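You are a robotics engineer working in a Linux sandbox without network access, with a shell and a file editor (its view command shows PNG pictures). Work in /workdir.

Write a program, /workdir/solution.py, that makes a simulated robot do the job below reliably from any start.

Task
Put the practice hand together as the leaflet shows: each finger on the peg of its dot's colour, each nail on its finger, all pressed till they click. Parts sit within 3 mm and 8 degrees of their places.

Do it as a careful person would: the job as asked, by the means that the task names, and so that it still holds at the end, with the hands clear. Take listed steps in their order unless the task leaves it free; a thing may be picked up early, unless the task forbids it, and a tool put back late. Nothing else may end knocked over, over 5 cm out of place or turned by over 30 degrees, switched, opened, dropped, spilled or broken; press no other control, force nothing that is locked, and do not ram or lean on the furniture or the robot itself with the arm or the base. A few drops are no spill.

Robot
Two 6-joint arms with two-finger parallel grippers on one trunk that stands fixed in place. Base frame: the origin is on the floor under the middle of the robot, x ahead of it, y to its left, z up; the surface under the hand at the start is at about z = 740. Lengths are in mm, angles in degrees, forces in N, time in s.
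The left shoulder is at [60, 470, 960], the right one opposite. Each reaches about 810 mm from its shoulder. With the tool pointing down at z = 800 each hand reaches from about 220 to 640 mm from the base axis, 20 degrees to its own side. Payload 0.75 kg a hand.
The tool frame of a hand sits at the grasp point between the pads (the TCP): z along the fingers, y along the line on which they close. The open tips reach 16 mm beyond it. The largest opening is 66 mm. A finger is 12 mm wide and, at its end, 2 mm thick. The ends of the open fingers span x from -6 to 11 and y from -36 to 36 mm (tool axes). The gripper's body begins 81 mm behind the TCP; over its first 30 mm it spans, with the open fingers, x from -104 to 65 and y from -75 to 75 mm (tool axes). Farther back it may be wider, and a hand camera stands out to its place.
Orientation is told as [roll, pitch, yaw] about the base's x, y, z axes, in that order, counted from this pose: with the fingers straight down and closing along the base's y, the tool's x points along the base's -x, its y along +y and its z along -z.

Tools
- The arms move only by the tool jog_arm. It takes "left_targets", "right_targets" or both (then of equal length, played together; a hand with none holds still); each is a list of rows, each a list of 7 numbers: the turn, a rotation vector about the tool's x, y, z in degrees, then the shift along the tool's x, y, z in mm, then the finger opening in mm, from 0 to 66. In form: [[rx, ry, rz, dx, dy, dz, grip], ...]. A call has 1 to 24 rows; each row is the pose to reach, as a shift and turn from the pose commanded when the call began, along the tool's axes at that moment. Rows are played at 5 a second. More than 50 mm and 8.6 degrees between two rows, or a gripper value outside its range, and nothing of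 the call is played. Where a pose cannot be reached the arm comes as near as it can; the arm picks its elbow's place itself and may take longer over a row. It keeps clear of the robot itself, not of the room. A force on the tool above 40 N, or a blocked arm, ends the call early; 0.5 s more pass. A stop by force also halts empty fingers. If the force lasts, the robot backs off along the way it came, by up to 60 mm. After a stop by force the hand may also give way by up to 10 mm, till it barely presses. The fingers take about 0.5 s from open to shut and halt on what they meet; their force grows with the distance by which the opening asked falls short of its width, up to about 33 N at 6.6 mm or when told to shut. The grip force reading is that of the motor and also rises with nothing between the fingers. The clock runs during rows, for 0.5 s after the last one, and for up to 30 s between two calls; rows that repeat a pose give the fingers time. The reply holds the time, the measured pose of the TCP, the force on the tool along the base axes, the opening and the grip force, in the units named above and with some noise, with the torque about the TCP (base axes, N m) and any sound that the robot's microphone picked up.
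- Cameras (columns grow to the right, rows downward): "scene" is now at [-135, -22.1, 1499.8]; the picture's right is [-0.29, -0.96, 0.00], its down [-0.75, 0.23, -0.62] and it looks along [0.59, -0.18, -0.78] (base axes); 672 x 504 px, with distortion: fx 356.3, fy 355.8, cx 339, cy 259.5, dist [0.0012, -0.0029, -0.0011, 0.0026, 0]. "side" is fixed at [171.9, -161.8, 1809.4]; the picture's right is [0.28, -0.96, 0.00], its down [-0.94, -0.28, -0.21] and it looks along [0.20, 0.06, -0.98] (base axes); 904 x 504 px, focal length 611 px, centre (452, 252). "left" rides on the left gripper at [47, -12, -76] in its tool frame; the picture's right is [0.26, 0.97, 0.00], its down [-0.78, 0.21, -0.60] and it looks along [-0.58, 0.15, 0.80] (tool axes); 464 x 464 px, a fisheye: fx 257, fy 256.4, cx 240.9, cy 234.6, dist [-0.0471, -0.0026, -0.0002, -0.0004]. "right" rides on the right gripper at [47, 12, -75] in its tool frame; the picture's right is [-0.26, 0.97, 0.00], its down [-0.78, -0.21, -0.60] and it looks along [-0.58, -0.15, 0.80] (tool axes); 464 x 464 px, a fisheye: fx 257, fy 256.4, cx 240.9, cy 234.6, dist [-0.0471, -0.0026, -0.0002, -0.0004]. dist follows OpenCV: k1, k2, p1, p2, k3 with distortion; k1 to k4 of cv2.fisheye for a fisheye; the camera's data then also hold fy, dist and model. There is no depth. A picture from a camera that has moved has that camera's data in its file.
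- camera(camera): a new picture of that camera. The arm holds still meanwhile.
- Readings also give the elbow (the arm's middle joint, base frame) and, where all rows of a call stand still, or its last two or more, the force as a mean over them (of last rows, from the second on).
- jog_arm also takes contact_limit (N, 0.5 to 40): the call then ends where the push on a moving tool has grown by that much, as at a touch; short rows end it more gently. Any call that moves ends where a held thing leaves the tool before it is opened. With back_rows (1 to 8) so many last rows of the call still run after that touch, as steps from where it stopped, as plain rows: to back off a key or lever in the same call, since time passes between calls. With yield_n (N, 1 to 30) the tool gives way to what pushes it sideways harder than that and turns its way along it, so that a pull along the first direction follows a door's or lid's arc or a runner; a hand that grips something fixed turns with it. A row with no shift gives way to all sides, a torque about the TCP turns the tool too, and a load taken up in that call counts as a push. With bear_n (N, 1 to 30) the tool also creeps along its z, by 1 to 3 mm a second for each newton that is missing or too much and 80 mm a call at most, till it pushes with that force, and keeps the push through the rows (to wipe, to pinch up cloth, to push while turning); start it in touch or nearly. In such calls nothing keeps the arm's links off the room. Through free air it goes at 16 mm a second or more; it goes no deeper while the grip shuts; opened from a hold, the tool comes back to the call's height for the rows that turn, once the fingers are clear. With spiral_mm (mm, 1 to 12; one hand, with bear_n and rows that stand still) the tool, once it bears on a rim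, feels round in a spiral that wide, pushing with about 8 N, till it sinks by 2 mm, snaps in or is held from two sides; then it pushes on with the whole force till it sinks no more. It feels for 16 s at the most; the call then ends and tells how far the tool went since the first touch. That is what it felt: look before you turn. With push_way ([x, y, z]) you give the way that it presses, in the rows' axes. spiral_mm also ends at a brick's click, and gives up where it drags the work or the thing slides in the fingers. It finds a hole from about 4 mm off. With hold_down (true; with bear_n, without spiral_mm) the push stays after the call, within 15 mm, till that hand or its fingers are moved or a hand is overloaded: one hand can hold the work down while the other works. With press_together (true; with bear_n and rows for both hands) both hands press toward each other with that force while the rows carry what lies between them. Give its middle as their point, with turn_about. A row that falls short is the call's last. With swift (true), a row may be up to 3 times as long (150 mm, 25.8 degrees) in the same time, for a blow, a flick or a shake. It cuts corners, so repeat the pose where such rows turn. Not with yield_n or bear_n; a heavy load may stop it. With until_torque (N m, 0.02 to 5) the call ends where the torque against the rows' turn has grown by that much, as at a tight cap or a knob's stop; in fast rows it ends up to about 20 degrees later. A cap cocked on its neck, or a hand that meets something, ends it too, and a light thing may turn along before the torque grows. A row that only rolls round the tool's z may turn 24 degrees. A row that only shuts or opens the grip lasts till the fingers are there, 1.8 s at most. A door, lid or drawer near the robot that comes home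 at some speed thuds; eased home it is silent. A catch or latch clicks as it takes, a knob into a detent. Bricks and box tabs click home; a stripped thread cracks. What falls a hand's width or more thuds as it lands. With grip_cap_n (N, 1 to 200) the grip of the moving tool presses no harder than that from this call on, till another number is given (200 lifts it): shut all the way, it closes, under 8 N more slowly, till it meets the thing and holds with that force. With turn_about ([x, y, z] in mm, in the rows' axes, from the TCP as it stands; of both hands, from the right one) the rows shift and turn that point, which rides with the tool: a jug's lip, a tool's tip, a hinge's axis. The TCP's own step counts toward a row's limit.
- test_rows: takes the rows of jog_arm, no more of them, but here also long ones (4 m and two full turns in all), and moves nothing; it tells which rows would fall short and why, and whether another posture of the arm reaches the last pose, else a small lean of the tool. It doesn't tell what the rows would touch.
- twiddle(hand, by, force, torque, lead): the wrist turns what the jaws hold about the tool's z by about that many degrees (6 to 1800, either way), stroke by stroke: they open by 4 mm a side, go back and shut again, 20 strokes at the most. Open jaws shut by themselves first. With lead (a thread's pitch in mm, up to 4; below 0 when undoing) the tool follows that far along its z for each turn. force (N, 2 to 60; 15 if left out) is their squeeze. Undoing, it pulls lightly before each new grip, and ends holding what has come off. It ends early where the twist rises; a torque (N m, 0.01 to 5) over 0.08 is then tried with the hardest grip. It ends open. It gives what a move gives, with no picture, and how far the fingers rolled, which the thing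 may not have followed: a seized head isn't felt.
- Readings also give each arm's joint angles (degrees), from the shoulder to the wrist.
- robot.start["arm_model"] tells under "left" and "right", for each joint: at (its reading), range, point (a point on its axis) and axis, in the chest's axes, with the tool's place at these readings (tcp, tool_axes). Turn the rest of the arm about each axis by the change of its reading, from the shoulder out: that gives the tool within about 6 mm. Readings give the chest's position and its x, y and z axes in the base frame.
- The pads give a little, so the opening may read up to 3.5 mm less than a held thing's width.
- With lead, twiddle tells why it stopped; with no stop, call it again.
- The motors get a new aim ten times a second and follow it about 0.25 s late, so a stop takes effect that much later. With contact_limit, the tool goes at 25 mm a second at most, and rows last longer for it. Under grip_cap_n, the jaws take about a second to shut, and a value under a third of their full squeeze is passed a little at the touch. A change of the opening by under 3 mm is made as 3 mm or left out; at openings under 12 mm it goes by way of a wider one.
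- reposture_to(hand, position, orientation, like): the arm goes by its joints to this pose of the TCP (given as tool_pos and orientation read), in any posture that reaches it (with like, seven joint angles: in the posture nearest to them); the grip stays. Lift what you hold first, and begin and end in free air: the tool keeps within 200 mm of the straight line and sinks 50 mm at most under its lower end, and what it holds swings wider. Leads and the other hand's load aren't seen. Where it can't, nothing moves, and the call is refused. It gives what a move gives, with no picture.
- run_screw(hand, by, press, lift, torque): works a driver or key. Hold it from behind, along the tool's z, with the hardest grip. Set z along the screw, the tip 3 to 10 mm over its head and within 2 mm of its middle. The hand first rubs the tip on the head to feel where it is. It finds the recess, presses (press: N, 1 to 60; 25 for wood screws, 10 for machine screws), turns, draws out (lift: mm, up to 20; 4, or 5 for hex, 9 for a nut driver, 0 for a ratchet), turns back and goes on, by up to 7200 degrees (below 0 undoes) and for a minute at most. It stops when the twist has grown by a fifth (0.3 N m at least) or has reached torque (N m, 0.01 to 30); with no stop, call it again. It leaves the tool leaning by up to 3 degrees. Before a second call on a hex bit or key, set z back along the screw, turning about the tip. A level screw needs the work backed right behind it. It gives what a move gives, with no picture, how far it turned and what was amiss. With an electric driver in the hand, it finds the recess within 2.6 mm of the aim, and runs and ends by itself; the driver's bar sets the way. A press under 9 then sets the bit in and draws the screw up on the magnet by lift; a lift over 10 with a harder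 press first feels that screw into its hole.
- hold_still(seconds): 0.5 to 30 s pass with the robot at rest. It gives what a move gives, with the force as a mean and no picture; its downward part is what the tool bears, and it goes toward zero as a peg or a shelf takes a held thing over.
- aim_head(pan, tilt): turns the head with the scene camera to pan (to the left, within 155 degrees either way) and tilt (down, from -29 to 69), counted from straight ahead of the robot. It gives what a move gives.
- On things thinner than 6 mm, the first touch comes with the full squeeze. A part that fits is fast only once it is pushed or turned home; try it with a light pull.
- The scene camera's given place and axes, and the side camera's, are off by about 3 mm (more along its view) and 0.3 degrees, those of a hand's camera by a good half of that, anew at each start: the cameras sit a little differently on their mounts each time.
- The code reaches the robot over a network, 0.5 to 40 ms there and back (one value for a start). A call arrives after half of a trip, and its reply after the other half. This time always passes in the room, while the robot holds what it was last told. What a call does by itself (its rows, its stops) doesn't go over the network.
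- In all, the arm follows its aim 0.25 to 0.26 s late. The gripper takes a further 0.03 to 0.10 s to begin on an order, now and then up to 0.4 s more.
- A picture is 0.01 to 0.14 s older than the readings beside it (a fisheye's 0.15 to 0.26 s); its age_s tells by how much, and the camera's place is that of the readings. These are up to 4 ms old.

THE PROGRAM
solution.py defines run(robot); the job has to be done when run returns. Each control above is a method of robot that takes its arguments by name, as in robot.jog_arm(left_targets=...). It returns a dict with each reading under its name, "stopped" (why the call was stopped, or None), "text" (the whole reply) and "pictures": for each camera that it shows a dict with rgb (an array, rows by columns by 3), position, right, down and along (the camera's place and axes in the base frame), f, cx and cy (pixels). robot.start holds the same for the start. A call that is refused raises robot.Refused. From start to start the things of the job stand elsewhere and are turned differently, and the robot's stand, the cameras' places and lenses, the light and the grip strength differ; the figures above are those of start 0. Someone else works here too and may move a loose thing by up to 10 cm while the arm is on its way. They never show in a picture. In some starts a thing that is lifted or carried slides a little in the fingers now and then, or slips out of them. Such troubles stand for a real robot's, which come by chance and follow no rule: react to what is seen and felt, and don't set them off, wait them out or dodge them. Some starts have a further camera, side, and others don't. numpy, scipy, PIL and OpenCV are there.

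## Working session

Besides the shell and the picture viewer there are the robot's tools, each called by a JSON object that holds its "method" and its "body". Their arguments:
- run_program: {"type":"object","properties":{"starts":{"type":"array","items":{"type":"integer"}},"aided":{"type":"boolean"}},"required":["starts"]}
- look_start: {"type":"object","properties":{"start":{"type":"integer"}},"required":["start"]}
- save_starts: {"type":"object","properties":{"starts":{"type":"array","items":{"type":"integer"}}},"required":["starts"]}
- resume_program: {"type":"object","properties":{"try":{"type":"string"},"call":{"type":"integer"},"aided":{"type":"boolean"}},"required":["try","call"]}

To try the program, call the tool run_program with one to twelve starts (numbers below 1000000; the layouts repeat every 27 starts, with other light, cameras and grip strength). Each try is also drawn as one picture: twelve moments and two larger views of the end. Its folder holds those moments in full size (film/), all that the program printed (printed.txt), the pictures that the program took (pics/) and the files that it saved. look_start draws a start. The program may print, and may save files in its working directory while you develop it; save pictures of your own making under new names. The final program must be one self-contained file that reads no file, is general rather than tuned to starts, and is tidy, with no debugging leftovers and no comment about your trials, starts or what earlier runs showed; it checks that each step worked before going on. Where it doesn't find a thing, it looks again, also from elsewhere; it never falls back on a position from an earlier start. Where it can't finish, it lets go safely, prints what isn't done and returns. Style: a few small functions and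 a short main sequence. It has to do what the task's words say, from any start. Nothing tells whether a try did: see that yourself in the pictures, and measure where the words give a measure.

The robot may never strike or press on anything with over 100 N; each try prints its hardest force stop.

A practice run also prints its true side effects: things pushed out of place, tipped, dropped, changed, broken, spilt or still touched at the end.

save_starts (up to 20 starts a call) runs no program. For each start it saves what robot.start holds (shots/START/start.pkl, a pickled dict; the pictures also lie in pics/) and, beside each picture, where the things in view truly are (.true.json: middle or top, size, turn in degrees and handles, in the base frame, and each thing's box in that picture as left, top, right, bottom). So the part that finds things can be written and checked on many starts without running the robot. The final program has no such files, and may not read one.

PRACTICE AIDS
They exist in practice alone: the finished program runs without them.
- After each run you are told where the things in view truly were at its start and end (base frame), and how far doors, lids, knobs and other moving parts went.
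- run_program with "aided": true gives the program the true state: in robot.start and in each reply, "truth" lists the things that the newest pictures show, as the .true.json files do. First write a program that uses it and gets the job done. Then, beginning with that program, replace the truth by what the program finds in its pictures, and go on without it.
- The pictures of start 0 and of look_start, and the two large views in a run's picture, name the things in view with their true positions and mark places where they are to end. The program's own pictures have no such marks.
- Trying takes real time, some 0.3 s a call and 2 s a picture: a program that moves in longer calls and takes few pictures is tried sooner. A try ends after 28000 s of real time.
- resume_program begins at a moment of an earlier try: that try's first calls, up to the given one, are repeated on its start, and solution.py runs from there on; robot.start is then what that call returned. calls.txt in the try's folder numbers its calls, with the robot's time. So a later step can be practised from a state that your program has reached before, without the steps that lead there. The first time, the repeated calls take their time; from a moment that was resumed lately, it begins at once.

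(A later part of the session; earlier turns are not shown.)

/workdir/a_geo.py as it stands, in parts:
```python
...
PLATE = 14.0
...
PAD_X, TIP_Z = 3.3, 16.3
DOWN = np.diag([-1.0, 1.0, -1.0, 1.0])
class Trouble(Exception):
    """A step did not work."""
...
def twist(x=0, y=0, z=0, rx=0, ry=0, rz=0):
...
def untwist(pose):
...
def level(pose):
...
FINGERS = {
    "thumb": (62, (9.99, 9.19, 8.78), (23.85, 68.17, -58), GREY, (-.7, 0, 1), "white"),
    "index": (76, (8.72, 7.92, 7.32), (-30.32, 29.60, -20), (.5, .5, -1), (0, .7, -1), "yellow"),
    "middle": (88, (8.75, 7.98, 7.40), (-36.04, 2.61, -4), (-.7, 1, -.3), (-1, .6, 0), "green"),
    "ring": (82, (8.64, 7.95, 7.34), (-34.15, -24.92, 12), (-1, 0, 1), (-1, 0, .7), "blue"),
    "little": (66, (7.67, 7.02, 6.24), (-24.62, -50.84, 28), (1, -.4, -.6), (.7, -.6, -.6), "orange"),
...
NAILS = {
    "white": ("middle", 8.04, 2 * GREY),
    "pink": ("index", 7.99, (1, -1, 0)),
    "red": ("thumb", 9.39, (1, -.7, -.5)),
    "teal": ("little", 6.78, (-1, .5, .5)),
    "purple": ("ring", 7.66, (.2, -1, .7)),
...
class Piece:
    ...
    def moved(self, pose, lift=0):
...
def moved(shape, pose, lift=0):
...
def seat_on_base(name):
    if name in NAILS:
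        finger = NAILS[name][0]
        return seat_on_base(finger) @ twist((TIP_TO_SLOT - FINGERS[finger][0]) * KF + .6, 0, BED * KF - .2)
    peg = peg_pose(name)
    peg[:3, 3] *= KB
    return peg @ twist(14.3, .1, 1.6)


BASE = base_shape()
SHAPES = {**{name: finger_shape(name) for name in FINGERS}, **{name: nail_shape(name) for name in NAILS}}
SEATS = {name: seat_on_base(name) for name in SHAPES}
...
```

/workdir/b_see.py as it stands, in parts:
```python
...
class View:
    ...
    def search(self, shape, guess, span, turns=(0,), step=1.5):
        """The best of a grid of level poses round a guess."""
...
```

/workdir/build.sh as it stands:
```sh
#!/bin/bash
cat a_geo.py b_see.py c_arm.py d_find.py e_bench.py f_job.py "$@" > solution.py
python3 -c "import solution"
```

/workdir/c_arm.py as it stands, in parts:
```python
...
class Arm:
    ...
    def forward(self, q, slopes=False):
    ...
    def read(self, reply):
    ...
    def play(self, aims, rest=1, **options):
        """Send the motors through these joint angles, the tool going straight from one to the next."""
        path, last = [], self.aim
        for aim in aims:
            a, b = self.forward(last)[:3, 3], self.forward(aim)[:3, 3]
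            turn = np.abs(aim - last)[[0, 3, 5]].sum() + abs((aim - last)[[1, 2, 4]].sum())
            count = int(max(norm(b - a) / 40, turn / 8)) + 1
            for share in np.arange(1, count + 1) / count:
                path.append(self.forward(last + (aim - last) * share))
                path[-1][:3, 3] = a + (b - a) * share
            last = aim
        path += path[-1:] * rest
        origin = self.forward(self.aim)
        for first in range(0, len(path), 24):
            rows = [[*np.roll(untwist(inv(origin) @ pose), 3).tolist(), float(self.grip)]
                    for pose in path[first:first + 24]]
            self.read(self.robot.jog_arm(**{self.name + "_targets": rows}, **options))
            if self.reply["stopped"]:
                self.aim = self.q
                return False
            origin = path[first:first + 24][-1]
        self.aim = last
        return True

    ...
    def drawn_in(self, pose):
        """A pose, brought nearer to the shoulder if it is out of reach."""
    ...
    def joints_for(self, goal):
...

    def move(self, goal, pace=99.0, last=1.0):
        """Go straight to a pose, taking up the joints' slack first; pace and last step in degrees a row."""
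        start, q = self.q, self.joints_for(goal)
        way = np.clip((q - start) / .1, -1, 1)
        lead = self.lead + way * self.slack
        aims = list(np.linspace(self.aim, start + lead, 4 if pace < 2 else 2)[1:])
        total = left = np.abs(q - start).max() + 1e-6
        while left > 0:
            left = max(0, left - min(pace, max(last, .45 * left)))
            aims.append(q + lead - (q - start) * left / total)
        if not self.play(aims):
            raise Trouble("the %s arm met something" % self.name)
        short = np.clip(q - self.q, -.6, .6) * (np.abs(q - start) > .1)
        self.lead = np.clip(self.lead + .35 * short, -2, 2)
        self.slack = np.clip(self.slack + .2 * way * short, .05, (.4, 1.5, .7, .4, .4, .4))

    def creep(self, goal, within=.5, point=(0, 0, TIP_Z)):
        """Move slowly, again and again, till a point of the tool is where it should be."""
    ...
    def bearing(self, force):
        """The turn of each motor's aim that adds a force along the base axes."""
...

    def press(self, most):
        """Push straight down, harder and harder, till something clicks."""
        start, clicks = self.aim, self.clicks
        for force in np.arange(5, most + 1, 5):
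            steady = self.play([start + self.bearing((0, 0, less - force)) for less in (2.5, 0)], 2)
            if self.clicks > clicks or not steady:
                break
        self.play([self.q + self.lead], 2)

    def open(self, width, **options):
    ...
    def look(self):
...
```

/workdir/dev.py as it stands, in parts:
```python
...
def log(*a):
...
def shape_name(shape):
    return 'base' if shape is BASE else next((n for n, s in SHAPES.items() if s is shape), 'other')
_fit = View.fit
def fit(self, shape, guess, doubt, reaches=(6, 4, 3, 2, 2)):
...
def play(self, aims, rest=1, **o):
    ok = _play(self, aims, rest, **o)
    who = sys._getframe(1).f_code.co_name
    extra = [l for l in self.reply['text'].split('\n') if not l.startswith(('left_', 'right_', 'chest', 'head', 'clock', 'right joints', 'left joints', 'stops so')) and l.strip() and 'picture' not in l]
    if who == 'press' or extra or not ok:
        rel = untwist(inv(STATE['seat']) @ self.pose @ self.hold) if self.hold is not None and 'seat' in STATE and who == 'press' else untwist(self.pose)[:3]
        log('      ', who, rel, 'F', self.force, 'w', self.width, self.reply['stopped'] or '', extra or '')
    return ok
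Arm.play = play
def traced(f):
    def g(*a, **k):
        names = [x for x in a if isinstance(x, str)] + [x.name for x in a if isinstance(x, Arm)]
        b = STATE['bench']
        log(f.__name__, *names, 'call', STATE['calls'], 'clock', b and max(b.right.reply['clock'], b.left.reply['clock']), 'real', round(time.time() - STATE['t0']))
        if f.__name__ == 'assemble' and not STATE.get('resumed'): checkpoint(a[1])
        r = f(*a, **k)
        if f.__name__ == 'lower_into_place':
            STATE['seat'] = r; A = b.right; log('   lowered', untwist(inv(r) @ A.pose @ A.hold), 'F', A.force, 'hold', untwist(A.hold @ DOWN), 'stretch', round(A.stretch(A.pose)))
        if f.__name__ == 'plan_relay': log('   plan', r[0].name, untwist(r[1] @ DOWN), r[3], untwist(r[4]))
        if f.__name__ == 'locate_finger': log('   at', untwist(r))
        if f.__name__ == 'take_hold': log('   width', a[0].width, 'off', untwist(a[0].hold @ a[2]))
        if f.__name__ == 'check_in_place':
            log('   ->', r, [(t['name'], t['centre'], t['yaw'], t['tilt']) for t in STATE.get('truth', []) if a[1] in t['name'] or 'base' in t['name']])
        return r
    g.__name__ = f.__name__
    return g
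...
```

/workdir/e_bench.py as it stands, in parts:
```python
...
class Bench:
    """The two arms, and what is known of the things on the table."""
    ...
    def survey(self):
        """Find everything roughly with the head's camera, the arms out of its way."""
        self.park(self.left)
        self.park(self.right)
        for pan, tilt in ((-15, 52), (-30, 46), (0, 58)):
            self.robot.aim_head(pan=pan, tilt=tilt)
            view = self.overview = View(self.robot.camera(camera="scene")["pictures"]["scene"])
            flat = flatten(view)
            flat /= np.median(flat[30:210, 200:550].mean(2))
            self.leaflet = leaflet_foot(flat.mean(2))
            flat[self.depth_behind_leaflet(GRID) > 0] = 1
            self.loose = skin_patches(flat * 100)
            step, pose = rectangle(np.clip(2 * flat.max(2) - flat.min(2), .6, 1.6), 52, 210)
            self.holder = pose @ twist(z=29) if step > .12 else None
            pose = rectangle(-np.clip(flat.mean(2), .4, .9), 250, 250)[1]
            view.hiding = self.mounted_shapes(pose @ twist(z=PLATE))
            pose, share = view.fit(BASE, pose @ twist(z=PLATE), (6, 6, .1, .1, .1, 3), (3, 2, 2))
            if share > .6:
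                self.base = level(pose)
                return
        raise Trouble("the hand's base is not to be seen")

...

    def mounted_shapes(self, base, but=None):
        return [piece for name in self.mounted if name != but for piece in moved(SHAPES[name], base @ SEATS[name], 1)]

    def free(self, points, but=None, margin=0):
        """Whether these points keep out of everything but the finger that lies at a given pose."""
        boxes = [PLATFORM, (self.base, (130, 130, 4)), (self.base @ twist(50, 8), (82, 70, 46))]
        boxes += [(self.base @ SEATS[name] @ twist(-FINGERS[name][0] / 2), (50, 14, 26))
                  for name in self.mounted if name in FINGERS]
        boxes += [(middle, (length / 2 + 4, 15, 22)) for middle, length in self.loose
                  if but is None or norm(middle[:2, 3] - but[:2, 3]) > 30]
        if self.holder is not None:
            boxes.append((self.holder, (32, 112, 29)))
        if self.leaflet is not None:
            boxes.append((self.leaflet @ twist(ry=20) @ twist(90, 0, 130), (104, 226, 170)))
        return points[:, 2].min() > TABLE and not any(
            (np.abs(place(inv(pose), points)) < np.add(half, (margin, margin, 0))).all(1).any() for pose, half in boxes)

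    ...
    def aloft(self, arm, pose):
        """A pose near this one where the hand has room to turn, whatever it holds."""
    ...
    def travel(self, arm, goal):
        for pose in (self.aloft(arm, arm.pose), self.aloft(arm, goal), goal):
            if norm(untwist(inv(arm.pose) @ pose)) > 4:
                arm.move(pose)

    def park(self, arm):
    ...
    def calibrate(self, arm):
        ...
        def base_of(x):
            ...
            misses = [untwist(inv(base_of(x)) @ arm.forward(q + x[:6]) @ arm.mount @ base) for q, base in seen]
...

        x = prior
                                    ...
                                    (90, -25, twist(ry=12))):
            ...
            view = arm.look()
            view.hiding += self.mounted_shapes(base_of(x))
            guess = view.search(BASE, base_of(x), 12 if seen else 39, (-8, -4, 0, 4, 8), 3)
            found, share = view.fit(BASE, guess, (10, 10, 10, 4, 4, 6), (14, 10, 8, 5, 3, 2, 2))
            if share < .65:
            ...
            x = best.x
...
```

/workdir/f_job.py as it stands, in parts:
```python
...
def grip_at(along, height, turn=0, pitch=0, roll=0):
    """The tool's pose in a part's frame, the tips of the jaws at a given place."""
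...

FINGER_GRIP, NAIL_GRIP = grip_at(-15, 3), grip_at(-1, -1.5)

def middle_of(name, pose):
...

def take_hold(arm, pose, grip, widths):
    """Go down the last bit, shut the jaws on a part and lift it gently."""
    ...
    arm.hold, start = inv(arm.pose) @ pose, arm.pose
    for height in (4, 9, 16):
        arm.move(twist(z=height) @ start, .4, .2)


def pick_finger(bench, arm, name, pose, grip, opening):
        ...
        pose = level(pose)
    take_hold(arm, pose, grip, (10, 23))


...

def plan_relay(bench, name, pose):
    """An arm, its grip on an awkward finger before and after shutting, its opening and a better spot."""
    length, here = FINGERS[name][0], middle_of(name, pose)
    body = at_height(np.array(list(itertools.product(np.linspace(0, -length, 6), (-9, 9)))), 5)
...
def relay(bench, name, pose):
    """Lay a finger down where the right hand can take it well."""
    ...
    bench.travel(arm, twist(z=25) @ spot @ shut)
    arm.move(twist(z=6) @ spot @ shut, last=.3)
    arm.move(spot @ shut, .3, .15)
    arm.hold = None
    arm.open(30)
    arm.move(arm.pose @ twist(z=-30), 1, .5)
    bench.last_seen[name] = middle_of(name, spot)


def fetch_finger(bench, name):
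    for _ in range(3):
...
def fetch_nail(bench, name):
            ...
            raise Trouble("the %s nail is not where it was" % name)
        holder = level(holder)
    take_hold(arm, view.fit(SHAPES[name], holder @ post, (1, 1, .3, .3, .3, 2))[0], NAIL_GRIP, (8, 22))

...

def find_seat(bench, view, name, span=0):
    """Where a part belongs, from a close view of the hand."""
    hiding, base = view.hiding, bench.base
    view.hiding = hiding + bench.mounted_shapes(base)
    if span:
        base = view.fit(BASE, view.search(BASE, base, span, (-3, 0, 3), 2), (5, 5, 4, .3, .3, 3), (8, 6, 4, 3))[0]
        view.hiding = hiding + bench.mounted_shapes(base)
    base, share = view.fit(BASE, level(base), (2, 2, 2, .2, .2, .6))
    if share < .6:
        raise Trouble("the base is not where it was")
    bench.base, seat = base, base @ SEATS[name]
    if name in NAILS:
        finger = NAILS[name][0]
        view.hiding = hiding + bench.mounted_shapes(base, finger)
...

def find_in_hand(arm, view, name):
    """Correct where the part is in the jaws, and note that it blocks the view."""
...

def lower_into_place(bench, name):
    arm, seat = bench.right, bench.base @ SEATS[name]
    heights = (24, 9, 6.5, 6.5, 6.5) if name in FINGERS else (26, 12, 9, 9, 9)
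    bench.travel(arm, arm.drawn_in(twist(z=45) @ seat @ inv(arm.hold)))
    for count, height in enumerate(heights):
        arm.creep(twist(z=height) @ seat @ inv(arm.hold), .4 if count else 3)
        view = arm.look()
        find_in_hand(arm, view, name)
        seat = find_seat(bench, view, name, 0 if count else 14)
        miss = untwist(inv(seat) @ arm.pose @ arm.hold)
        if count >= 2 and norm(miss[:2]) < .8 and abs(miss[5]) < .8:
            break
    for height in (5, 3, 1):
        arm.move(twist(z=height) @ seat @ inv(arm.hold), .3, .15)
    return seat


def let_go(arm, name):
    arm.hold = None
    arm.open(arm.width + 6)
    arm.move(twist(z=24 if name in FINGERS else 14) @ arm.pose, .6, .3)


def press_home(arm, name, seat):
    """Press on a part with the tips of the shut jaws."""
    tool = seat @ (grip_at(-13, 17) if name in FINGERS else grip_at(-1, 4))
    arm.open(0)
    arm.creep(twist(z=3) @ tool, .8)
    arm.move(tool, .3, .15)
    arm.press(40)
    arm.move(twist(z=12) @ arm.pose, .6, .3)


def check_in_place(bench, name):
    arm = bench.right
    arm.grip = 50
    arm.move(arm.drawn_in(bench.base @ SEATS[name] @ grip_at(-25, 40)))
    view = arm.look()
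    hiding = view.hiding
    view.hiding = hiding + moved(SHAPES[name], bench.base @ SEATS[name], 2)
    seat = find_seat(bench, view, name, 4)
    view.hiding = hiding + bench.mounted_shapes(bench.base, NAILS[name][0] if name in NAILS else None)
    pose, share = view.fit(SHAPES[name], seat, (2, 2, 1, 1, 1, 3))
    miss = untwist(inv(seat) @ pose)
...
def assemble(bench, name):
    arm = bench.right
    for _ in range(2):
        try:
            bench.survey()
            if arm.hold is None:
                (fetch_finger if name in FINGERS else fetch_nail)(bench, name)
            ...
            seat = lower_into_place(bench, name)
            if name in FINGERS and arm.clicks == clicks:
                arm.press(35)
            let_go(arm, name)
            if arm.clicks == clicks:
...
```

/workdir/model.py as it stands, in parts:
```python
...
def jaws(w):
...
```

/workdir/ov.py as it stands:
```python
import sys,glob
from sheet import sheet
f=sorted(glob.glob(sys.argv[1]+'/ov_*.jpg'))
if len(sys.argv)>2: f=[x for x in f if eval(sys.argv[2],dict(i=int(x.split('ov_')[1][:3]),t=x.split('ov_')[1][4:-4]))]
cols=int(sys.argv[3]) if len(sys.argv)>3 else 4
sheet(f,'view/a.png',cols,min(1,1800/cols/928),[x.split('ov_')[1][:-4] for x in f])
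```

```bash
cd /workdir; grep -h 'stopped in' runs/024_*/log.txt | cut -c60-900; python3 ov.py runs/024_start47 'i in (16,32,40,48,58,60,61,49)' 4
```

```text
-0.9  4.6] w 17.1 stopped in row 4 (right hand): the force on the tool passed its limit at 41 N (the readings are from after the stop); the commanded pose is now the measured one ['stopped in row 4 (right hand): the force on the tool passed its limit at 41 N (the readings are from after the stop); the commanded pose is now the measured one']
-0.3  2.1] w 17.0 stopped in row 4 (right hand): the force on the tool passed its limit at 40 N (the readings are from after the stop); the commanded pose is now the measured one ['stopped in row 4 (right hand): the force on the tool passed its limit at 40 N (the readings are from after the stop); the commanded pose is now the measured one']
.9 3.2] w 15.1 stopped in row 3 (right hand): the force on the tool passed its limit at 41 N (the readings are from after the stop); the commanded pose is now the measured one ['stopped in row 3 (right hand): the force on the tool passed its limit at 41 N (the readings are from after the stop); the commanded pose is now the measured one']
 0.0 stopped in row 1 (right hand): the force on the tool passed its limit at 41 N (the readings are from after the stop); the commanded pose is now the measured one ['stopped in row 1 (right hand): the force on the tool passed its limit at 41 N (the readings are from after the stop); the commanded pose is now the measured one']
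```

View /workdir/view/a.png

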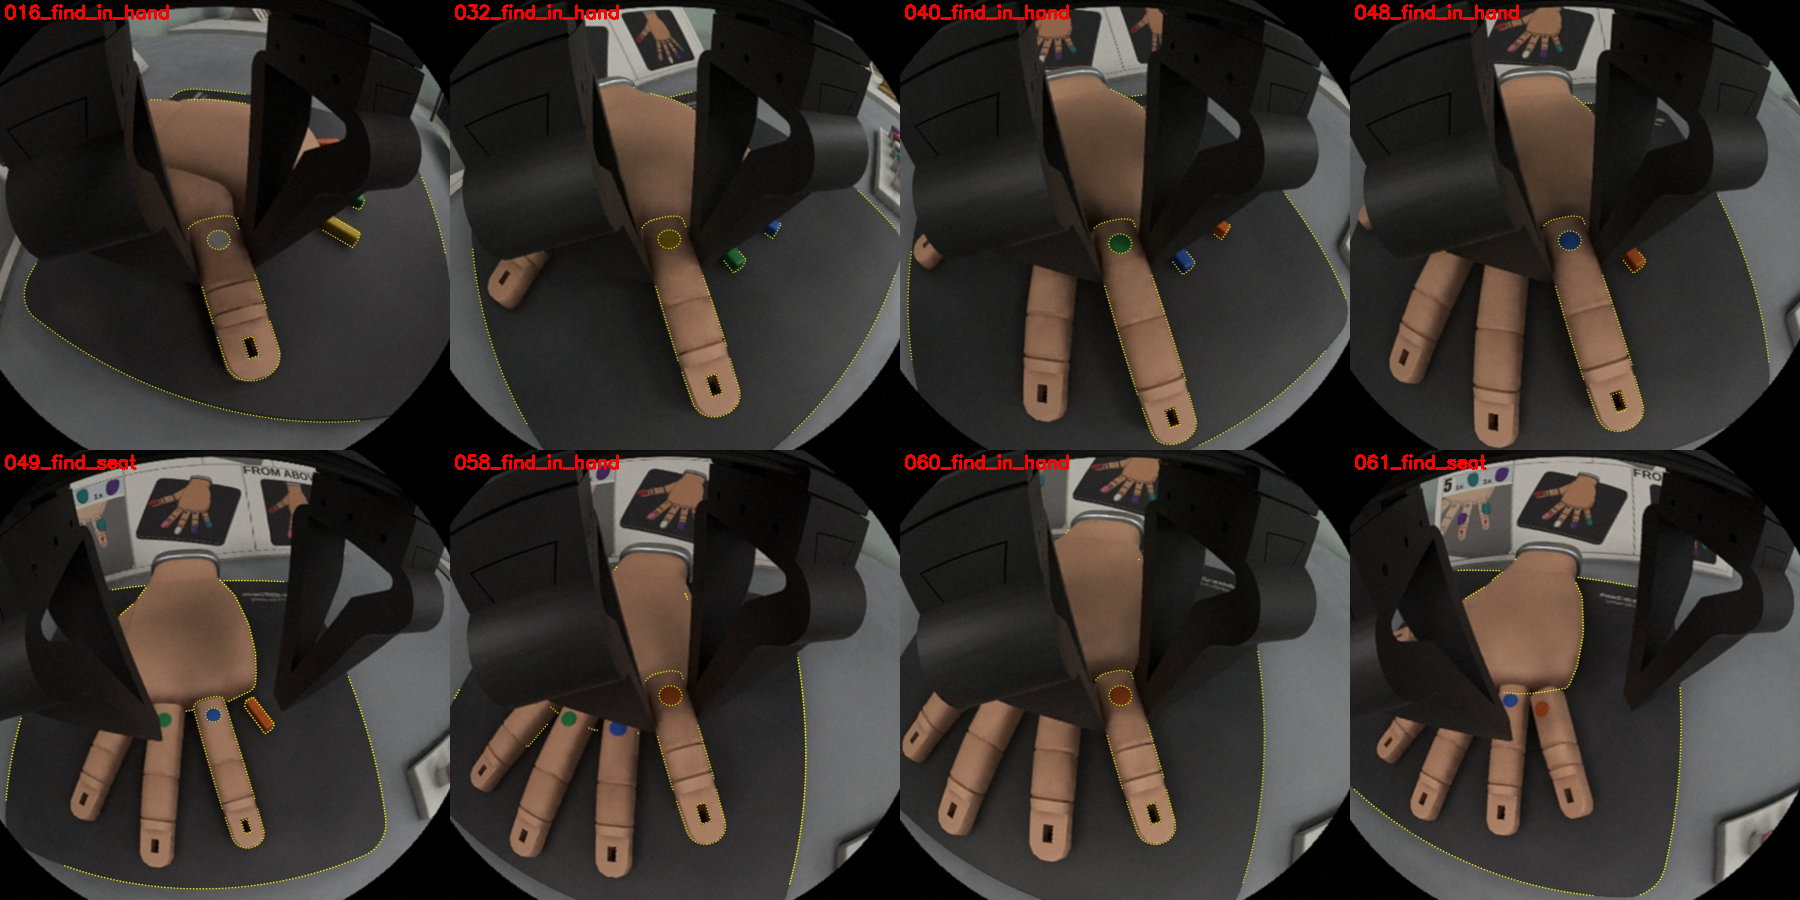

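```bash
cd /workdir; python3 - <<'E'
s=open('a_geo.py').read()
s=s.replace('return peg @ twist(14.3, .1, 1.6)','return peg @ (twist(14.9, -.4, 1.8, rz=-.2) if name == "thumb" else twist(14.9, -.05, 1.4, rz=-.1))')
open('a_geo.py','w').write(s)

s=open('c_arm.py').read()
a=s.index('        path, last = [], self.aim\n'); b=s.index('        path += path[-1:] * rest')
s=s[:a]+'''        path, last = [], self.aim
        for aim in aims:
            a, b = self.forward(last)[:3, 3], self.forward(aim)[:3, 3]
            turn = max(norm(self.forward(q, True)[1][3:] @ (aim - last)) for q in np.linspace(last, aim, 3))
            count = int(max(norm(b - a) / 46, turn / 8)) + 1
            for share in np.arange(1, count + 1) / count:
                path.append(self.forward(last + (aim - last) * share))
                path[-1][:3, 3] = a + (b - a) * share
            last = aim
'''+s[b:]
s=s.replace('''    def move(self, goal, pace=99.0, last=1.0):
        """Go straight to a pose, taking up the joints' slack first; pace and last step in degrees a row."""
        start, q = self.q, self.joints_for(goal)
        way = np.clip((q - start) / .1, -1, 1)
        lead = self.lead + way * self.slack
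        aims = list(np.linspace(self.aim, start + lead, 4 if pace < 2 else 2)[1:])
''','''    def move(self, goal, pace=99.0, last=1.0, via=()):
        """Go straight to a pose, taking up the joints' slack first; pace and last step in degrees a row."""
        stations = [self.q] + [self.joints_for(pose) for pose in via]
        start, q = stations[-1], self.joints_for(goal)
        way = np.clip((q - start) / .1, -1, 1)
        lead = self.lead + way * self.slack
        aims = [station + self.lead for station in stations[1:] for _ in range(2)]
        aims += list(np.linspace(self.aim, start + lead, 4 if pace < 2 else 2)[1:])
''')
s=s.replace('''    def press(self, most):
        """Push straight down, harder and harder, till something clicks."""
        start, clicks = self.aim, self.clicks
        for force in np.arange(5, most + 1, 5):
            steady = self.play([start + self.bearing((0, 0, less - force)) for less in (2.5, 0)], 2)
            if self.clicks > clicks or not steady:
                break
        self.play([self.q + self.lead], 2)
''','''    def press(self, forces):
        """Push straight down, harder and harder, till something clicks."""
        start, clicks = self.aim, self.clicks
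        for force in forces:
            steady = self.play([start + self.bearing((0, 0, less - force)) for less in (3, 0)], 2)
            if self.clicks > clicks or not steady:
                break
        self.play([self.q + self.lead], 1)
''')
open('c_arm.py','w').write(s)

s=open('e_bench.py').read()
s=s.replace('''            view.hiding = self.mounted_shapes(pose @ twist(z=PLATE))
            pose, share = view.fit(BASE, pose''','''            pose, share = view.fit(self.hand(), pose''')
s=s.replace('''    def mounted_shapes(self, base, but=None):
        return [piece for name in self.mounted if name != but for piece in moved(SHAPES[name], base @ SEATS[name], 1)]
''','''    def hand(self):
        """The shape of the base with the parts that are on it by now."""
        return BASE + [piece for name in self.mounted for piece in moved(SHAPES[name], SEATS[name], 1 + (name in NAILS))]
''')
s=s.replace('(self.base, (130, 130, 4))','(self.base, (130, 130, 4)), (self.base @ twist(z=-10), (130, 130, 10))'.replace('(self.base, (130, 130, 4)), ','').replace('z=-10), (130, 130, 10)','z=-6), (130, 130, 10)'))
s=s.replace('''        for pose in (self.aloft(arm, arm.pose), self.aloft(arm, goal), goal):
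            if norm(untwist(inv(arm.pose) @ pose)) > 4:
                arm.move(pose)
''','''        ends = [(pose, self.aloft(arm, pose)) for pose in (arm.pose, goal)]
        arm.move(goal, last=2, via=[above for pose, above in ends if norm(above - pose) > 3])
''')
s=s.replace('''            view.hiding += self.mounted_shapes(base_of(x))
            guess = view.search(BASE, base_of(x), 12 if seen else 39, (-8, -4, 0, 4, 8), 3)
            found, share = view.fit(BASE, guess,''','''            guess = view.search(self.hand(), base_of(x), 12 if seen else 39, (-8, -4, 0, 4, 8), 3)
            found, share = view.fit(self.hand(), guess,''')
open('e_bench.py','w').write(s)

s=open('f_job.py').read()
s=s.replace('FINGER_GRIP, NAIL_GRIP = grip_at(-15, 3)','FINGER_GRIP, NAIL_GRIP = grip_at(-28, 4)')
s=s.replace('''    bench.last_seen[name] = middle_of(name, spot)
''','''    bench.last_seen[name] = middle_of(name, spot)
    bench.loose = [patch for patch in bench.loose if norm(patch[0][:2, 3] - middle_of(name, pose)[:2, 3]) > 30]
    bench.loose.append((middle_of(name, spot), FINGERS[name][0] + 5))
''')
s=s.replace('''        relay(bench, name, pose)
        bench.survey()
''','''        relay(bench, name, pose)
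''')
s=s.replace('''    for height in (4, 9, 16):
        arm.move(twist(z=height) @ start, .4, .2)
''','''    for height in lifts:
        arm.move(twist(z=height) @ start, .4, .2)
''').replace('def take_hold(arm, pose, grip, widths):','def take_hold(arm, pose, grip, widths, lifts):').replace('(10, 23))','(10, 23), (10,))').replace('(8, 22))','(8, 22), (4, 9, 16))')
s=s.replace('''    arm.move(twist(z=6) @ spot @ shut, last=.3)
    arm.move(spot @ shut, .3, .15)
''','''    arm.move(twist(z=6) @ spot @ shut, last=.5)
    arm.move(spot @ shut, .4, .2)
''')
a=s.index('def find_seat('); b=s.index('def find_in_hand(')
s=s[:a]+'''def find_seat(bench, view, name, span=0):
    """Where a part belongs, from a close view of the hand."""
    hand, base = bench.hand(), bench.base
    if span:
        base = view.fit(hand, view.search(hand, base, span, (-3, 0, 3), 2), (5, 5, 4, .3, .3, 3), (8, 6, 4, 3))[0]
    base, share = view.fit(hand, level(base), (2, 2, 2, .2, .2, .6))
    if share < .6:
        raise Trouble("the base is not where it was")
    bench.base = base
    return base @ SEATS[name]


'''+s[b:]
a=s.index('def lower_into_place('); b=s.index('def check_in_place(')
s=s[:a]+'''def lower_into_place(bench, name):
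    """Bring the held part over its seat by sight, then lower it till it sits there."""
    arm, seat = bench.right, bench.base @ SEATS[name]
    low = 6.5 if name in FINGERS else 9
    bench.travel(arm, arm.drawn_in(twist(z=28) @ seat @ inv(arm.hold)))
    for count in range(9):
        view = arm.look()
        find_in_hand(arm, view, name)
        seat = find_seat(bench, view, name, 0 if count else 14)
        miss = untwist(inv(seat) @ arm.pose @ arm.hold)
        if count >= 2 and norm(miss[:2]) < .8 and abs(miss[5]) < .8:
            for height in (4.5, 2.5, 1):
                arm.move(twist(z=height) @ seat @ inv(arm.hold), .3, .15)
            arm.press([6])
            if (inv(seat) @ arm.pose @ arm.hold)[2, 3] < 2.4:
                return seat
        arm.creep(twist(z=low if count else low + 4) @ seat @ inv(arm.hold), .4 if count else 1)
    raise Trouble("the part does not go into its seat")


def let_go(arm, name):
    arm.hold = None
    arm.open(arm.width + 4.5)
    arm.move(twist(z=20 if name in FINGERS else 12) @ arm.pose, .6, .3)


def press_home(arm, name, seat):
    """Press on a part with the tips of the shut jaws."""
    tool = seat @ (grip_at(-14.5, 17.5) if name in FINGERS else grip_at(-1, 4))
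    arm.open(0)
    arm.creep(twist(z=3) @ tool, .8)
    arm.move(tool, .3, .15)
    arm.press(range(8, 50, 6))
    arm.move(twist(z=8) @ arm.pose, .6, .3)


'''+s[b:]
a=s.index('    hiding = view.hiding\n    view.hiding = hiding + moved(SHAPES[name]'); b=s.index('    pose, share = view.fit(SHAPES[name], seat, (2')
s=s[:a]+'''    hiding = view.hiding
    view.hiding = hiding + moved(SHAPES[name], bench.base @ SEATS[name], 3)
    seat = find_seat(bench, view, name, 4)
    view.hiding = hiding
'''+s[b:]
s=s.replace('''    for _ in range(2):
        try:
            bench.survey()
''','''    for attempt in range(3):
        try:
            if attempt or name in FINGERS or len(bench.mounted) == 5:
                bench.survey()
''')
s=s.replace('''            if name in FINGERS and arm.clicks == clicks:
                arm.press(35)
''','')
s=s.replace('''        holder = level(holder)
''','''        holder = level(holder)
''')
open('f_job.py','w').write(s)
s=open('dev.py').read()
s=s.replace("return 'base' if shape is BASE else","return 'base' if shape[0] is BASE[0] else")
s=s.replace("if self.hold is not None and 'seat' in STATE and who == 'press' else untwist(self.pose)[:3]","[[0, 1, 2, 5]] if self.hold is not None and 'seat' in STATE and who == 'press' else untwist(inv(STATE['seat']) @ self.pose @ twist(PAD_X, 0, TIP_Z))[:3] if who == 'press' else self.pose[:3, 3]".replace(" [[","[["))
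s=s.replace("self.hold) [[0","self.hold)[[0").replace("self.reply['stopped'] or '', extra or ''","[e[:90] for e in extra] or ''")
s=s.replace("""def traced(f):""","""_find_seat = find_seat
def find_seat(*a):
    STATE['seat'] = r = _find_seat(*a); A = STATE['bench'].right
    if A.hold is not None: log('      miss', untwist(inv(r) @ A.pose @ A.hold))
    return r
def traced(f):""")
open('dev.py','w').write(s)
E
cat > x8.py <<'E'
def main(robot):
    bench = Bench(robot)
    for name in SHAPES:
        if not assemble(bench, name):
            print("not done:", name)
            break
        if name in ('little', 'purple'):
            A = bench.right; A.grip = 66
            for spot in [twist(-90, 0, 45), twist(-80, 40, 50, rz=-40), twist(-80, -40, 50, rz=35), twist(-30, 80, 50, rz=-70), twist(-50, -70, 60, rz=85), twist(-100, 0, 80, ry=-20), twist(-60, 0, 90, ry=20), twist(-30, 40, 70, rz=20)]:
                bench.travel(A, A.drawn_in(bench.base @ spot @ twist(z=TIP_Z) @ DOWN)); A.look().fit(bench.hand(), bench.base, (2, 2, 2, .3, .3, 1))
    bench.park(bench.right)
E
./build.sh dev.py x8.py
```

```text
(no output)
```

{"method": "run_program", "body": {"starts": [0,47,43,5], "aided": true}}

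```text
start 0: the program ran to its end; ended at 1102 s after 586 calls; force stops 2, the hardest at 42 N; side effects: trainer middle nail is still touched; picture: runs/025_start0/film.png
truly, at the start (base frame, mm): practice thumb middle [382.0, 206.0, 748.0], turned -125.0 degrees; red false nail middle [409.0, -522.0, 768.0], turned -54.0 degrees; practice index finger middle [270.0, 56.0, 748.0], turned -163.0 degrees; pink false nail middle [454.0, -412.0, 768.0], turned -92.0 degrees; practice middle finger middle [381.0, 16.0, 748.0], turned -10.0 degrees; white false nail middle [423.0, -486.0, 768.0], turned -108.0 degrees; practice ring finger middle [505.0, 28.0, 748.0], turned 61.0 degrees; purple false nail middle [393.0, -559.0, 768.0], turned -124.0 degrees; practice little finger middle [536.0, 139.0, 748.0], turned 41.0 degrees; teal false nail middle [439.0, -448.0, 768.0], turned -140.0 degrees; practice hand base middle [470.0, -200.0, 766.0], turned -90.0 degrees; practice hand leaflet middle [727.0, -102.0, 873.0], turned -89.0 degrees
truly, at the end (base frame, mm): practice thumb middle [487.0, -120.0, 762.0], turned -91.0 degrees; red false nail middle [410.0, -522.0, 768.0], turned -54.0 degrees; practice index finger middle [420.0, -163.0, 762.0], turned -90.0 degrees; pink false nail middle [454.0, -412.0, 768.0], turned -92.0 degrees; practice middle finger middle [406.0, -196.0, 762.0], turned -88.0 degrees; white false nail middle [225.0, -729.0, 1022.0], turned -86.0 degrees; practice ring finger middle [412.0, -229.0, 762.0], turned -90.0 degrees; purple false nail middle [394.0, -559.0, 768.0], turned -124.0 degrees; practice little finger middle [431.0, -257.0, 762.0], turned -90.0 degrees; teal false nail middle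 [440.0, -448.0, 768.0], turned -140.0 degrees; nail holder middle [429.0, -487.0, 755.0], turned -112.0 degrees
white: the part does not go into its seat
white: the right arm met something
white: the right arm met something
not done: white

start 47: the program ran to its end; ended at 251 s after 130 calls; force stops 0; side effects: none; picture: runs/025_start47/film.png
truly, at the start (base frame, mm): practice thumb middle [460.0, -86.0, 748.0], turned 177.0 degrees; red false nail middle [340.0, -659.0, 768.0], turned -21.0 degrees; practice index finger middle [449.0, 27.0, 748.0], turned 85.0 degrees; pink false nail middle [317.0, -542.0, 768.0], turned -59.0 degrees; practice middle finger middle [366.0, -156.0, 748.0], turned 98.0 degrees; white false nail middle [332.0, -621.0, 768.0], turned -75.0 degrees; practice ring finger middle [283.0, -78.0, 748.0], turned 69.0 degrees; purple false nail middle [347.0, -699.0, 768.0], turned -91.0 degrees; practice little finger middle [229.0, 84.0, 748.0], turned -130.0 degrees; teal false nail middle [325.0, -581.0, 768.0], turned -107.0 degrees; practice hand base middle [420.0, -350.0, 766.0], turned -90.0 degrees; practice hand leaflet middle [703.0, -367.0, 873.0], turned -77.0 degrees
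truly, at the end (base frame, mm): practice thumb middle [436.0, -270.0, 762.0], turned -91.0 degrees; red false nail middle [340.0, -659.0, 768.0], turned -21.0 degrees; practice index finger middle [449.0, 27.0, 748.0], turned 85.0 degrees; pink false nail middle [317.0, -542.0, 768.0], turned -59.0 degrees; practice middle finger middle [366.0, -156.0, 748.0], turned 98.0 degrees; white false nail middle [332.0, -621.0, 768.0], turned -75.0 degrees; practice ring finger middle [283.0, -78.0, 748.0], turned 69.0 degrees; purple false nail middle [347.0, -699.0, 768.0], turned -91.0 degrees; practice little finger middle [229.0, 84.0, 748.0], turned -130.0 degrees; teal false nail middle [325.0, -581.0, 768.0], turned -107.0 degrees; nail holder middle [337.0, -619.0, 755.0], turned -79.0 degrees; practice hand base middle [420.0, -350.0, 766.0], turned -90.0 degrees
index: the index finger is not where it was
index: the index finger is not where it was
index: the index finger is not where it was
not done: index

start 43: the program ran to its end; ended at 987 s after 535 calls; force stops 4, the hardest at 47 N; side effects: trainer middle nail is still touched; picture: runs/025_start43/film.png
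truly, at the start (base frame, mm): practice thumb middle [242.0, -46.0, 748.0], turned 169.0 degrees; red false nail middle [353.0, -596.0, 768.0], turned -33.0 degrees; practice index finger middle [357.0, 206.0, 748.0], turned -2.0 degrees; pink false nail middle [354.0, -477.0, 768.0], turned -71.0 degrees; practice middle finger middle [500.0, 70.0, 748.0], turned -163.0 degrees; white false nail middle [352.0, -557.0, 768.0], turned -87.0 degrees; practice ring finger middle [349.0, 57.0, 748.0], turned -112.0 degrees; purple false nail middle [352.0, -636.0, 768.0], turned -103.0 degrees; practice little finger middle [395.0, -62.0, 748.0], turned -41.0 degrees; teal false nail middle [354.0, -516.0, 768.0], turned -119.0 degrees; practice hand base middle [420.0, -300.0, 766.0], turned -90.0 degrees
truly, at the end (base frame, mm): practice thumb middle [436.0, -220.0, 762.0], turned -91.0 degrees; red false nail middle [354.0, -596.0, 768.0], turned -33.0 degrees; practice index finger middle [370.0, -263.0, 762.0], turned -91.0 degrees; pink false nail middle [355.0, -477.0, 768.0], turned -71.0 degrees; practice middle finger middle [356.0, -296.0, 762.0], turned -90.0 degrees; white false nail middle [230.0, -724.0, 1027.0], turned -85.0 degrees; practice ring finger middle [362.0, -329.0, 762.0], turned -90.0 degrees; purple false nail middle [352.0, -636.0, 768.0], turned -103.0 degrees; practice little finger middle [381.0, -358.0, 762.0], turned -90.0 degrees; teal false nail middle [355.0, -516.0, 768.0], turned -119.0 degrees; nail holder middle [359.0, -557.0, 755.0], turned -91.0 degrees
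white: the right arm met something
white: the right arm met something
white: the right arm met something
not done: white

start 5: the program ran to its end; ended at 778 s after 420 calls; force stops 1, the hardest at 40 N; side effects: none; picture: runs/025_start5/film.png
truly, at the start (base frame, mm): practice thumb middle [621.0, -66.0, 748.0], turned -143.0 degrees; red false nail middle [474.0, -668.0, 768.0], turned -23.0 degrees; practice index finger middle [337.0, 158.0, 748.0], turned 89.0 degrees; pink false nail middle [454.0, -551.0, 768.0], turned -61.0 degrees; practice middle finger middle [516.0, -98.0, 748.0], turned 58.0 degrees; white false nail middle [466.0, -630.0, 768.0], turned -77.0 degrees; practice ring finger middle [378.0, 27.0, 748.0], turned -77.0 degrees; purple false nail middle [479.0, -708.0, 768.0], turned -93.0 degrees; practice little finger middle [295.0, -124.0, 748.0], turned 64.0 degrees; teal false nail middle [461.0, -589.0, 768.0], turned -109.0 degrees; practice hand base middle [470.0, -300.0, 766.0], turned -90.0 degrees; practice hand leaflet middle [798.0, -380.0, 873.0], turned -86.0 degrees; nail holder middle [472.0, -629.0, 755.0], turned -81.0 degrees
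truly, at the end (base frame, mm): practice thumb middle [486.0, -220.0, 762.0], turned -90.0 degrees; red false nail middle [474.0, -666.0, 768.0], turned -22.0 degrees; practice index finger middle [419.0, -263.0, 762.0], turned -90.0 degrees; pink false nail middle [454.0, -549.0, 768.0], turned -60.0 degrees; practice middle finger middle [406.0, -296.0, 762.0], turned -90.0 degrees; white false nail middle [466.0, -627.0, 768.0], turned -76.0 degrees; practice ring finger middle [412.0, -329.0, 762.0], turned -90.0 degrees; purple false nail middle [479.0, -706.0, 768.0], turned -93.0 degrees; practice little finger middle [431.0, -357.0, 762.0], turned -90.0 degrees; teal false nail middle [460.0, -587.0, 768.0], turned -108.0 degrees; nail holder middle [472.0, -626.0, 755.0], turned -81.0 degrees
white: the jaws missed the part
white: the part is not where it was in the jaws
white: the part is not where it was in the jaws
not done: white
```

```bash
cd /workdir; cat > lg.sh <<'E'
#!/bin/bash
# usage: lg.sh rundir from-part [to-part]
awk -v a="assemble $2 " -v b="assemble ${3:-zzz} " 'index($0,a)==1{p=1} index($0,b)==1{p=0} p' $1/log.txt | cut -c1-${W:-150}
E
chmod +x lg.sh; ./lg.sh runs/025_start0 white | head -70; ./lg.sh runs/025_start47 index | head -30; ./lg.sh runs/025_start5 white | head -40
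```

```text
assemble white call 405 clock 767.4 real 606
   [77] survey base 0.94 n253 [ 0.38  1.37 -0.    0.02  0.02 -0.12]
fetch_nail white call 408 clock 772.5 real 611
   [78] fetch_nail other 0.98 n245 [-0.27  0.72 -0.03 -0.22 -0.05 -0.86]
   [79] fetch_nail other 0.94 n243 [ 0.01  0.11  0.01 -0.23 -0.08  0.  ]
   [80] fetch_nail other 0.92 n243 [-0.5   0.21 -0.77 -0.3  -0.04 -0.04]
   [80] fetch_nail white 0.68 n56 [-0.33 -0.04 -0.06 -0.    0.01 -1.14]
take_hold right call 415 clock 783.4 real 620
   width 14.8 off [ 0.08 -0.73  0.06  0.06  0.2  -0.01]
lower_into_place white call 421 clock 795.8 real 629
   [81] find_in_hand white 0.60 n36 [ 0.68  0.14  0.66 -0.12 -1.85 -0.16]
   [81] find_seat base 0.82 n384 [ 0.16 -0.69 -0.24  0.22 -0.07  0.34]
   [81] find_seat base 0.81 n383 [-0.   -0.02  0.01  0.21 -0.05 -0.  ]
      miss [ 5.55  2.33 32.43 -0.63 -2.65 -0.67]
   [82] find_in_hand white 0.81 n36 [-0.31  0.25  0.83 -0.03 -1.43 -0.13]
   [82] find_seat base 0.82 n349 [-0.1   0.46 -0.11  0.08 -0.01  0.03]
      miss [-0.5   0.29 13.92  0.05 -1.37  0.15]
   [83] find_in_hand white 0.94 n36 [-0.18  0.18  0.83  0.03 -0.51  0.  ]
   [83] find_seat base 0.83 n351 [ 0.1  -0.23  0.15  0.12 -0.09  0.02]
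      miss [-0.14 -0.02 10.39 -0.15 -0.52 -0.15]
       press [0.3  1.34 5.94 0.02] F [-6.6 -5.3 25.9] w 14.8 
       press [1.86 2.35 6.27 0.11] F [-0.7 -0.3  6.9] w 14.8 
   [84] find_in_hand white 0.92 n37 [-0.39  0.32  1.54 -0.13 -1.63 -0.16]
   [84] find_seat base 0.84 n343 [-0.08 -0.06 -0.19  0.11 -0.04 -0.01]
      miss [-0.51  0.5  10.71 -0.19 -1.69 -0.3 ]
       press [ 0.81  0.04  4.13 -0.01] F [-9.5 -9.2 33.5] w 14.8 
       press [ 0.73 -0.07  4.51 -0.01] F [-3.8 -2.5 12.7] w 14.8 
   [85] find_in_hand white 0.92 n36 [ 0.28 -0.28 -0.56  0.01  2.41  0.2 ]
   [85] find_seat base 0.85 n351 [-0.11 -0.05  0.04  0.08 -0.03 -0.03]
      miss [ 0.13 -0.69  7.31 -0.02  2.24  0.13]
       press [ 0.93 -0.05  3.49 -0.1 ] F [-4.3 -2.7 29.9] w 14.8 
       press [ 0.93 -0.15  3.79 -0.1 ] F [-4.3 -2.4  9.3] w 14.8 
   [86] find_in_hand white 0.97 n36 [-0.1   0.07  0.14 -0.16  1.21 -0.  ]
   [86] find_seat base 0.83 n344 [ 0.2   0.08  0.08  0.18 -0.03  0.06]
      miss [0.64 1.3  8.82 0.05 1.04 0.04]
   [87] find_in_hand white 0.97 n36 [-0.01 -0.04  0.02 -0.12  0.47 -0.02]
   [87] find_seat base 0.82 n356 [ 0.02  0.16 -0.27  0.07 -0.05 -0.05]
      miss [-0.14 -0.52  9.04 -0.12  0.52 -0.34]
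       press [0.59 0.12 4.05 0.04] F [-5.  -5.7 34.1] w 14.8 
       press [ 0.4  -0.02  4.25  0.14] F [-4.2 -3.6  7.7] w 14.8 
       move [ 371.53 -191.42  781.43] F [-2.1 -2.   7.9] w 14.8 ['heard: pop']
   [88] find_in_hand white 0.86 n36 [-0.03  0.    0.05 -0.04  0.3  -0.04]
   [88] find_seat base 0.81 n354 [ 0.03  0.08 -0.08  0.22  0.    0.05]
      miss [-0.32 -0.82  4.02 -0.49  0.43 -0.04]
       move [ 371.44 -191.13  785.11] F [ 2.4  2.8 -2.2] w 14.8 ['heard: snap']
   [89] find_in_hand white 0.86 n36 [-0.19  0.11  0.24  0.01  0.91  0.1 ]
   [89] find_seat base 0.79 n351 [ 0.1   0.21  0.26  0.01 -0.06 -0.04]
      miss [ 0.88  0.67 10.05  0.48  0.78  0.21]
   [90] survey base 0.92 n253 [ 0.45  1.39 -0.    0.02  0.02 -0.09]
lower_into_place white call 493 clock 926.4 real 767
   [91] find_in_hand white 0.81 n36 [ 0.05  0.11  0.42 -0.04  0.43  0.01]
   [91] find_seat base 0.78 n377 [ 0.31 -0.31 -0.3   0.03 -0.05  0.37]
   [91] find_seat base 0.79 n377 [ 0.    0.03 -0.02  0.01 -0.04 -0.  ]
      miss [ 1.46  1.33 25.03 -0.44  0.75 -0.38]
   [92] find_in_hand white 0.92 n36 [-0.08 -0.07 -0.1   0.07 -0.18  0.02]
   [92] find_seat base 0.79 n359 [-0.18  0.09 -0.3  -0.01  0.01 -0.03]
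      miss [-1.51 -1.86 12.19 -0.33  0.    0.03]
   [93] find_in_hand white 0.94 n36 [-0.08  0.05  0.04 -0.1   0.32 -0.03]
   [93] find_seat base 0.78 n347 [ 0.21  0.24  0.11 -0.02 -0.    0.03]
      miss [-0.82  0.27  8.96  0.07  0.47 -0.23]
   [94] find_in_hand white 0.94 n36 [ 0.07  0.04 -0.18  0.03 -0.09  0.08]
   [94] find_seat base 0.80 n344 [-0.38  0.3   0.03  0.08  0.   -0.01]
      miss [ 0.66  1.26  9.17  0.33 -0.02  0.07]
   [95] find_in_hand white 0.97 n36 [-0.24 -0.03  0.65 -0.02  0.26 -0.04]
   [95] find_seat base 0.76 n348 [ 0.05 -0.16 -0.06  0.03  0.01 -0.03]
      miss [-0.42  0.52  9.99  0.15  0.33  0.06]
       press [ 1.7   2.26  6.88 -0.04] F [-3.6 -2.6 27.1] w 14.8 
       press [1.92 2.39 7.07 0.06] F [-1.5 -1.   7.3] w 14.8 
   [96] find_in_hand white 0.89 n36 [-0.26  0.17  0.91 -0.01 -0.46  0.07]
   [96] find_seat base 0.77 n357 [ 1.31  0.4   0.94  0.08 -0.2   0.08]
assemble index call 78 clock 134.7 real 104
   [17] survey base 0.99 n168 [-0.08 -2.2   0.    0.    0.01  0.23]
fetch_finger index call 81 clock 139.8 real 108
locate_finger index call 81 clock 139.8 real 108
   [18] locate_finger index 0.99 n80 [ 1.06  1.04  1.64 -0.01  0.05 -0.37]
   at [410.84  47.84 741.64   0.     0.   155.19]
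relay index call 84 clock 147.6 real 112
plan_relay index call 84 clock 147.6 real 112
   plan left [-30.9   0.   19.3   0.    0.    0. ] 30.0 [350.  30. 740.   0.   0.  90.]
calibrate left call 86 clock 154.1 real 116
   [19] calibrate base 0.83 n251 [  3.62 -12.61  -9.5    1.33   1.47  -1.4 ]
   [20] calibrate base 0.85 n206 [-0.11  1.48  0.38  0.09  0.28 -0.1 ]
   [21] calibrate base 0.80 n176 [ 0.63 -1.74 -0.73 -0.38  0.17 -0.42]
   [22] calibrate base 0.84 n214 [ 0.1  -1.02 -0.06 -0.23  0.53  0.02]
pick_finger index left call 95 clock 166.9 real 125
   [23] pick_finger index 0.58 n143 [-0.26 -0.82  0.5   0.01  0.02 -0.8 ]
   [24] survey base 0.99 n168 [-0.05 -2.21  0.    0.    0.01  0.22]
fetch_finger index call 104 clock 186.5 real 137
locate_finger index call 104 clock 186.5 real 137
   [25] locate_finger index 1.00 n79 [ 1.09  1.76  2.05 -0.01  0.07  1.44]
   at [410.65  47.71 742.05   0.     0.   154.88]
relay index call 107 clock 194.2 real 141
plan_relay index call 107 clock 194.2 real 141
   plan left [-30.9   0.   19.3   0.    0.    0. ] 30.0 [350.  30. 740.   0.   0.  90.]
pick_finger index left call 109 clock 200.7 real 146
   [26] pick_finger index 0.59 n146 [-0.57 -1.26  0.75  0.01  0.02 -0.71]
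   [27] survey base 0.99 n168 [-0.07 -2.21  0.    0.    0.01  0.22]
fetch_finger index call 119 clock 222.3 real 160
locate_finger index call 119 clock 222.3 real 160
   [28] locate_finger index 0.97 n78 [ 1.31  1.83  1.6  -0.01  0.05  1.72]
assemble white call 371 clock 686.3 real 545
   [73] survey base 0.87 n202 [-0.28  1.34  0.   -0.01 -0.01 -0.17]
fetch_nail white call 374 clock 691.0 real 549
   [74] fetch_nail other 0.85 n278 [ 0.04 -0.34  2.07 -0.16 -0.17 -1.07]
   [75] fetch_nail other 0.76 n248 [-1.16  0.57  1.76  0.04 -0.05  0.  ]
   [76] fetch_nail other 0.72 n247 [-0.34  0.02  0.2   0.01 -0.12 -0.03]
   [76] fetch_nail white 0.51 n57 [ 1.22  0.4  -0.03  0.    0.01  0.57]
take_hold right call 381 clock 701.4 real 555
   [77] survey base 0.87 n202 [-0.29 -0.65  0.   -0.01 -0.01 -0.17]
fetch_nail white call 392 clock 721.6 real 566
   [78] fetch_nail other 0.84 n260 [-0.27  0.47  2.61  0.2  -0.13 -1.  ]
   [79] fetch_nail other 0.78 n250 [-0.82  0.14  1.02  0.03 -0.13  0.04]
   [80] fetch_nail other 0.72 n246 [-0.31  0.61  0.49 -0.05 -0.03 -0.07]
   [80] fetch_nail white 0.47 n58 [ 1.36  0.02 -0.01  0.    0.01  0.62]
take_hold right call 399 clock 732.1 real 572
       open [ 466.89 -629.52  790.01] F [-1.5  0.8  0.2] w 8.1 ['stopped in row 1 (right hand): the force on the tool passed its limit at 40 N (the re
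   width 0.0 off [-0.5   1.09  2.1   0.01 -0.11  0.03]
lower_into_place white call 407 clock 747.1 real 580
   [81] find_in_hand white 0.07 n28 [ 1.57 -0.4   0.3   0.05  0.28  0.18]
   [82] survey base 0.87 n202 [-0.32 -2.63  0.01 -0.01 -0.01 -0.17]
lower_into_place white call 415 clock 762.3 real 590
   [83] find_in_hand white 0.29 n34 [-1.47  1.65 -0.31 -0.05 -0.18 -0.38]
```

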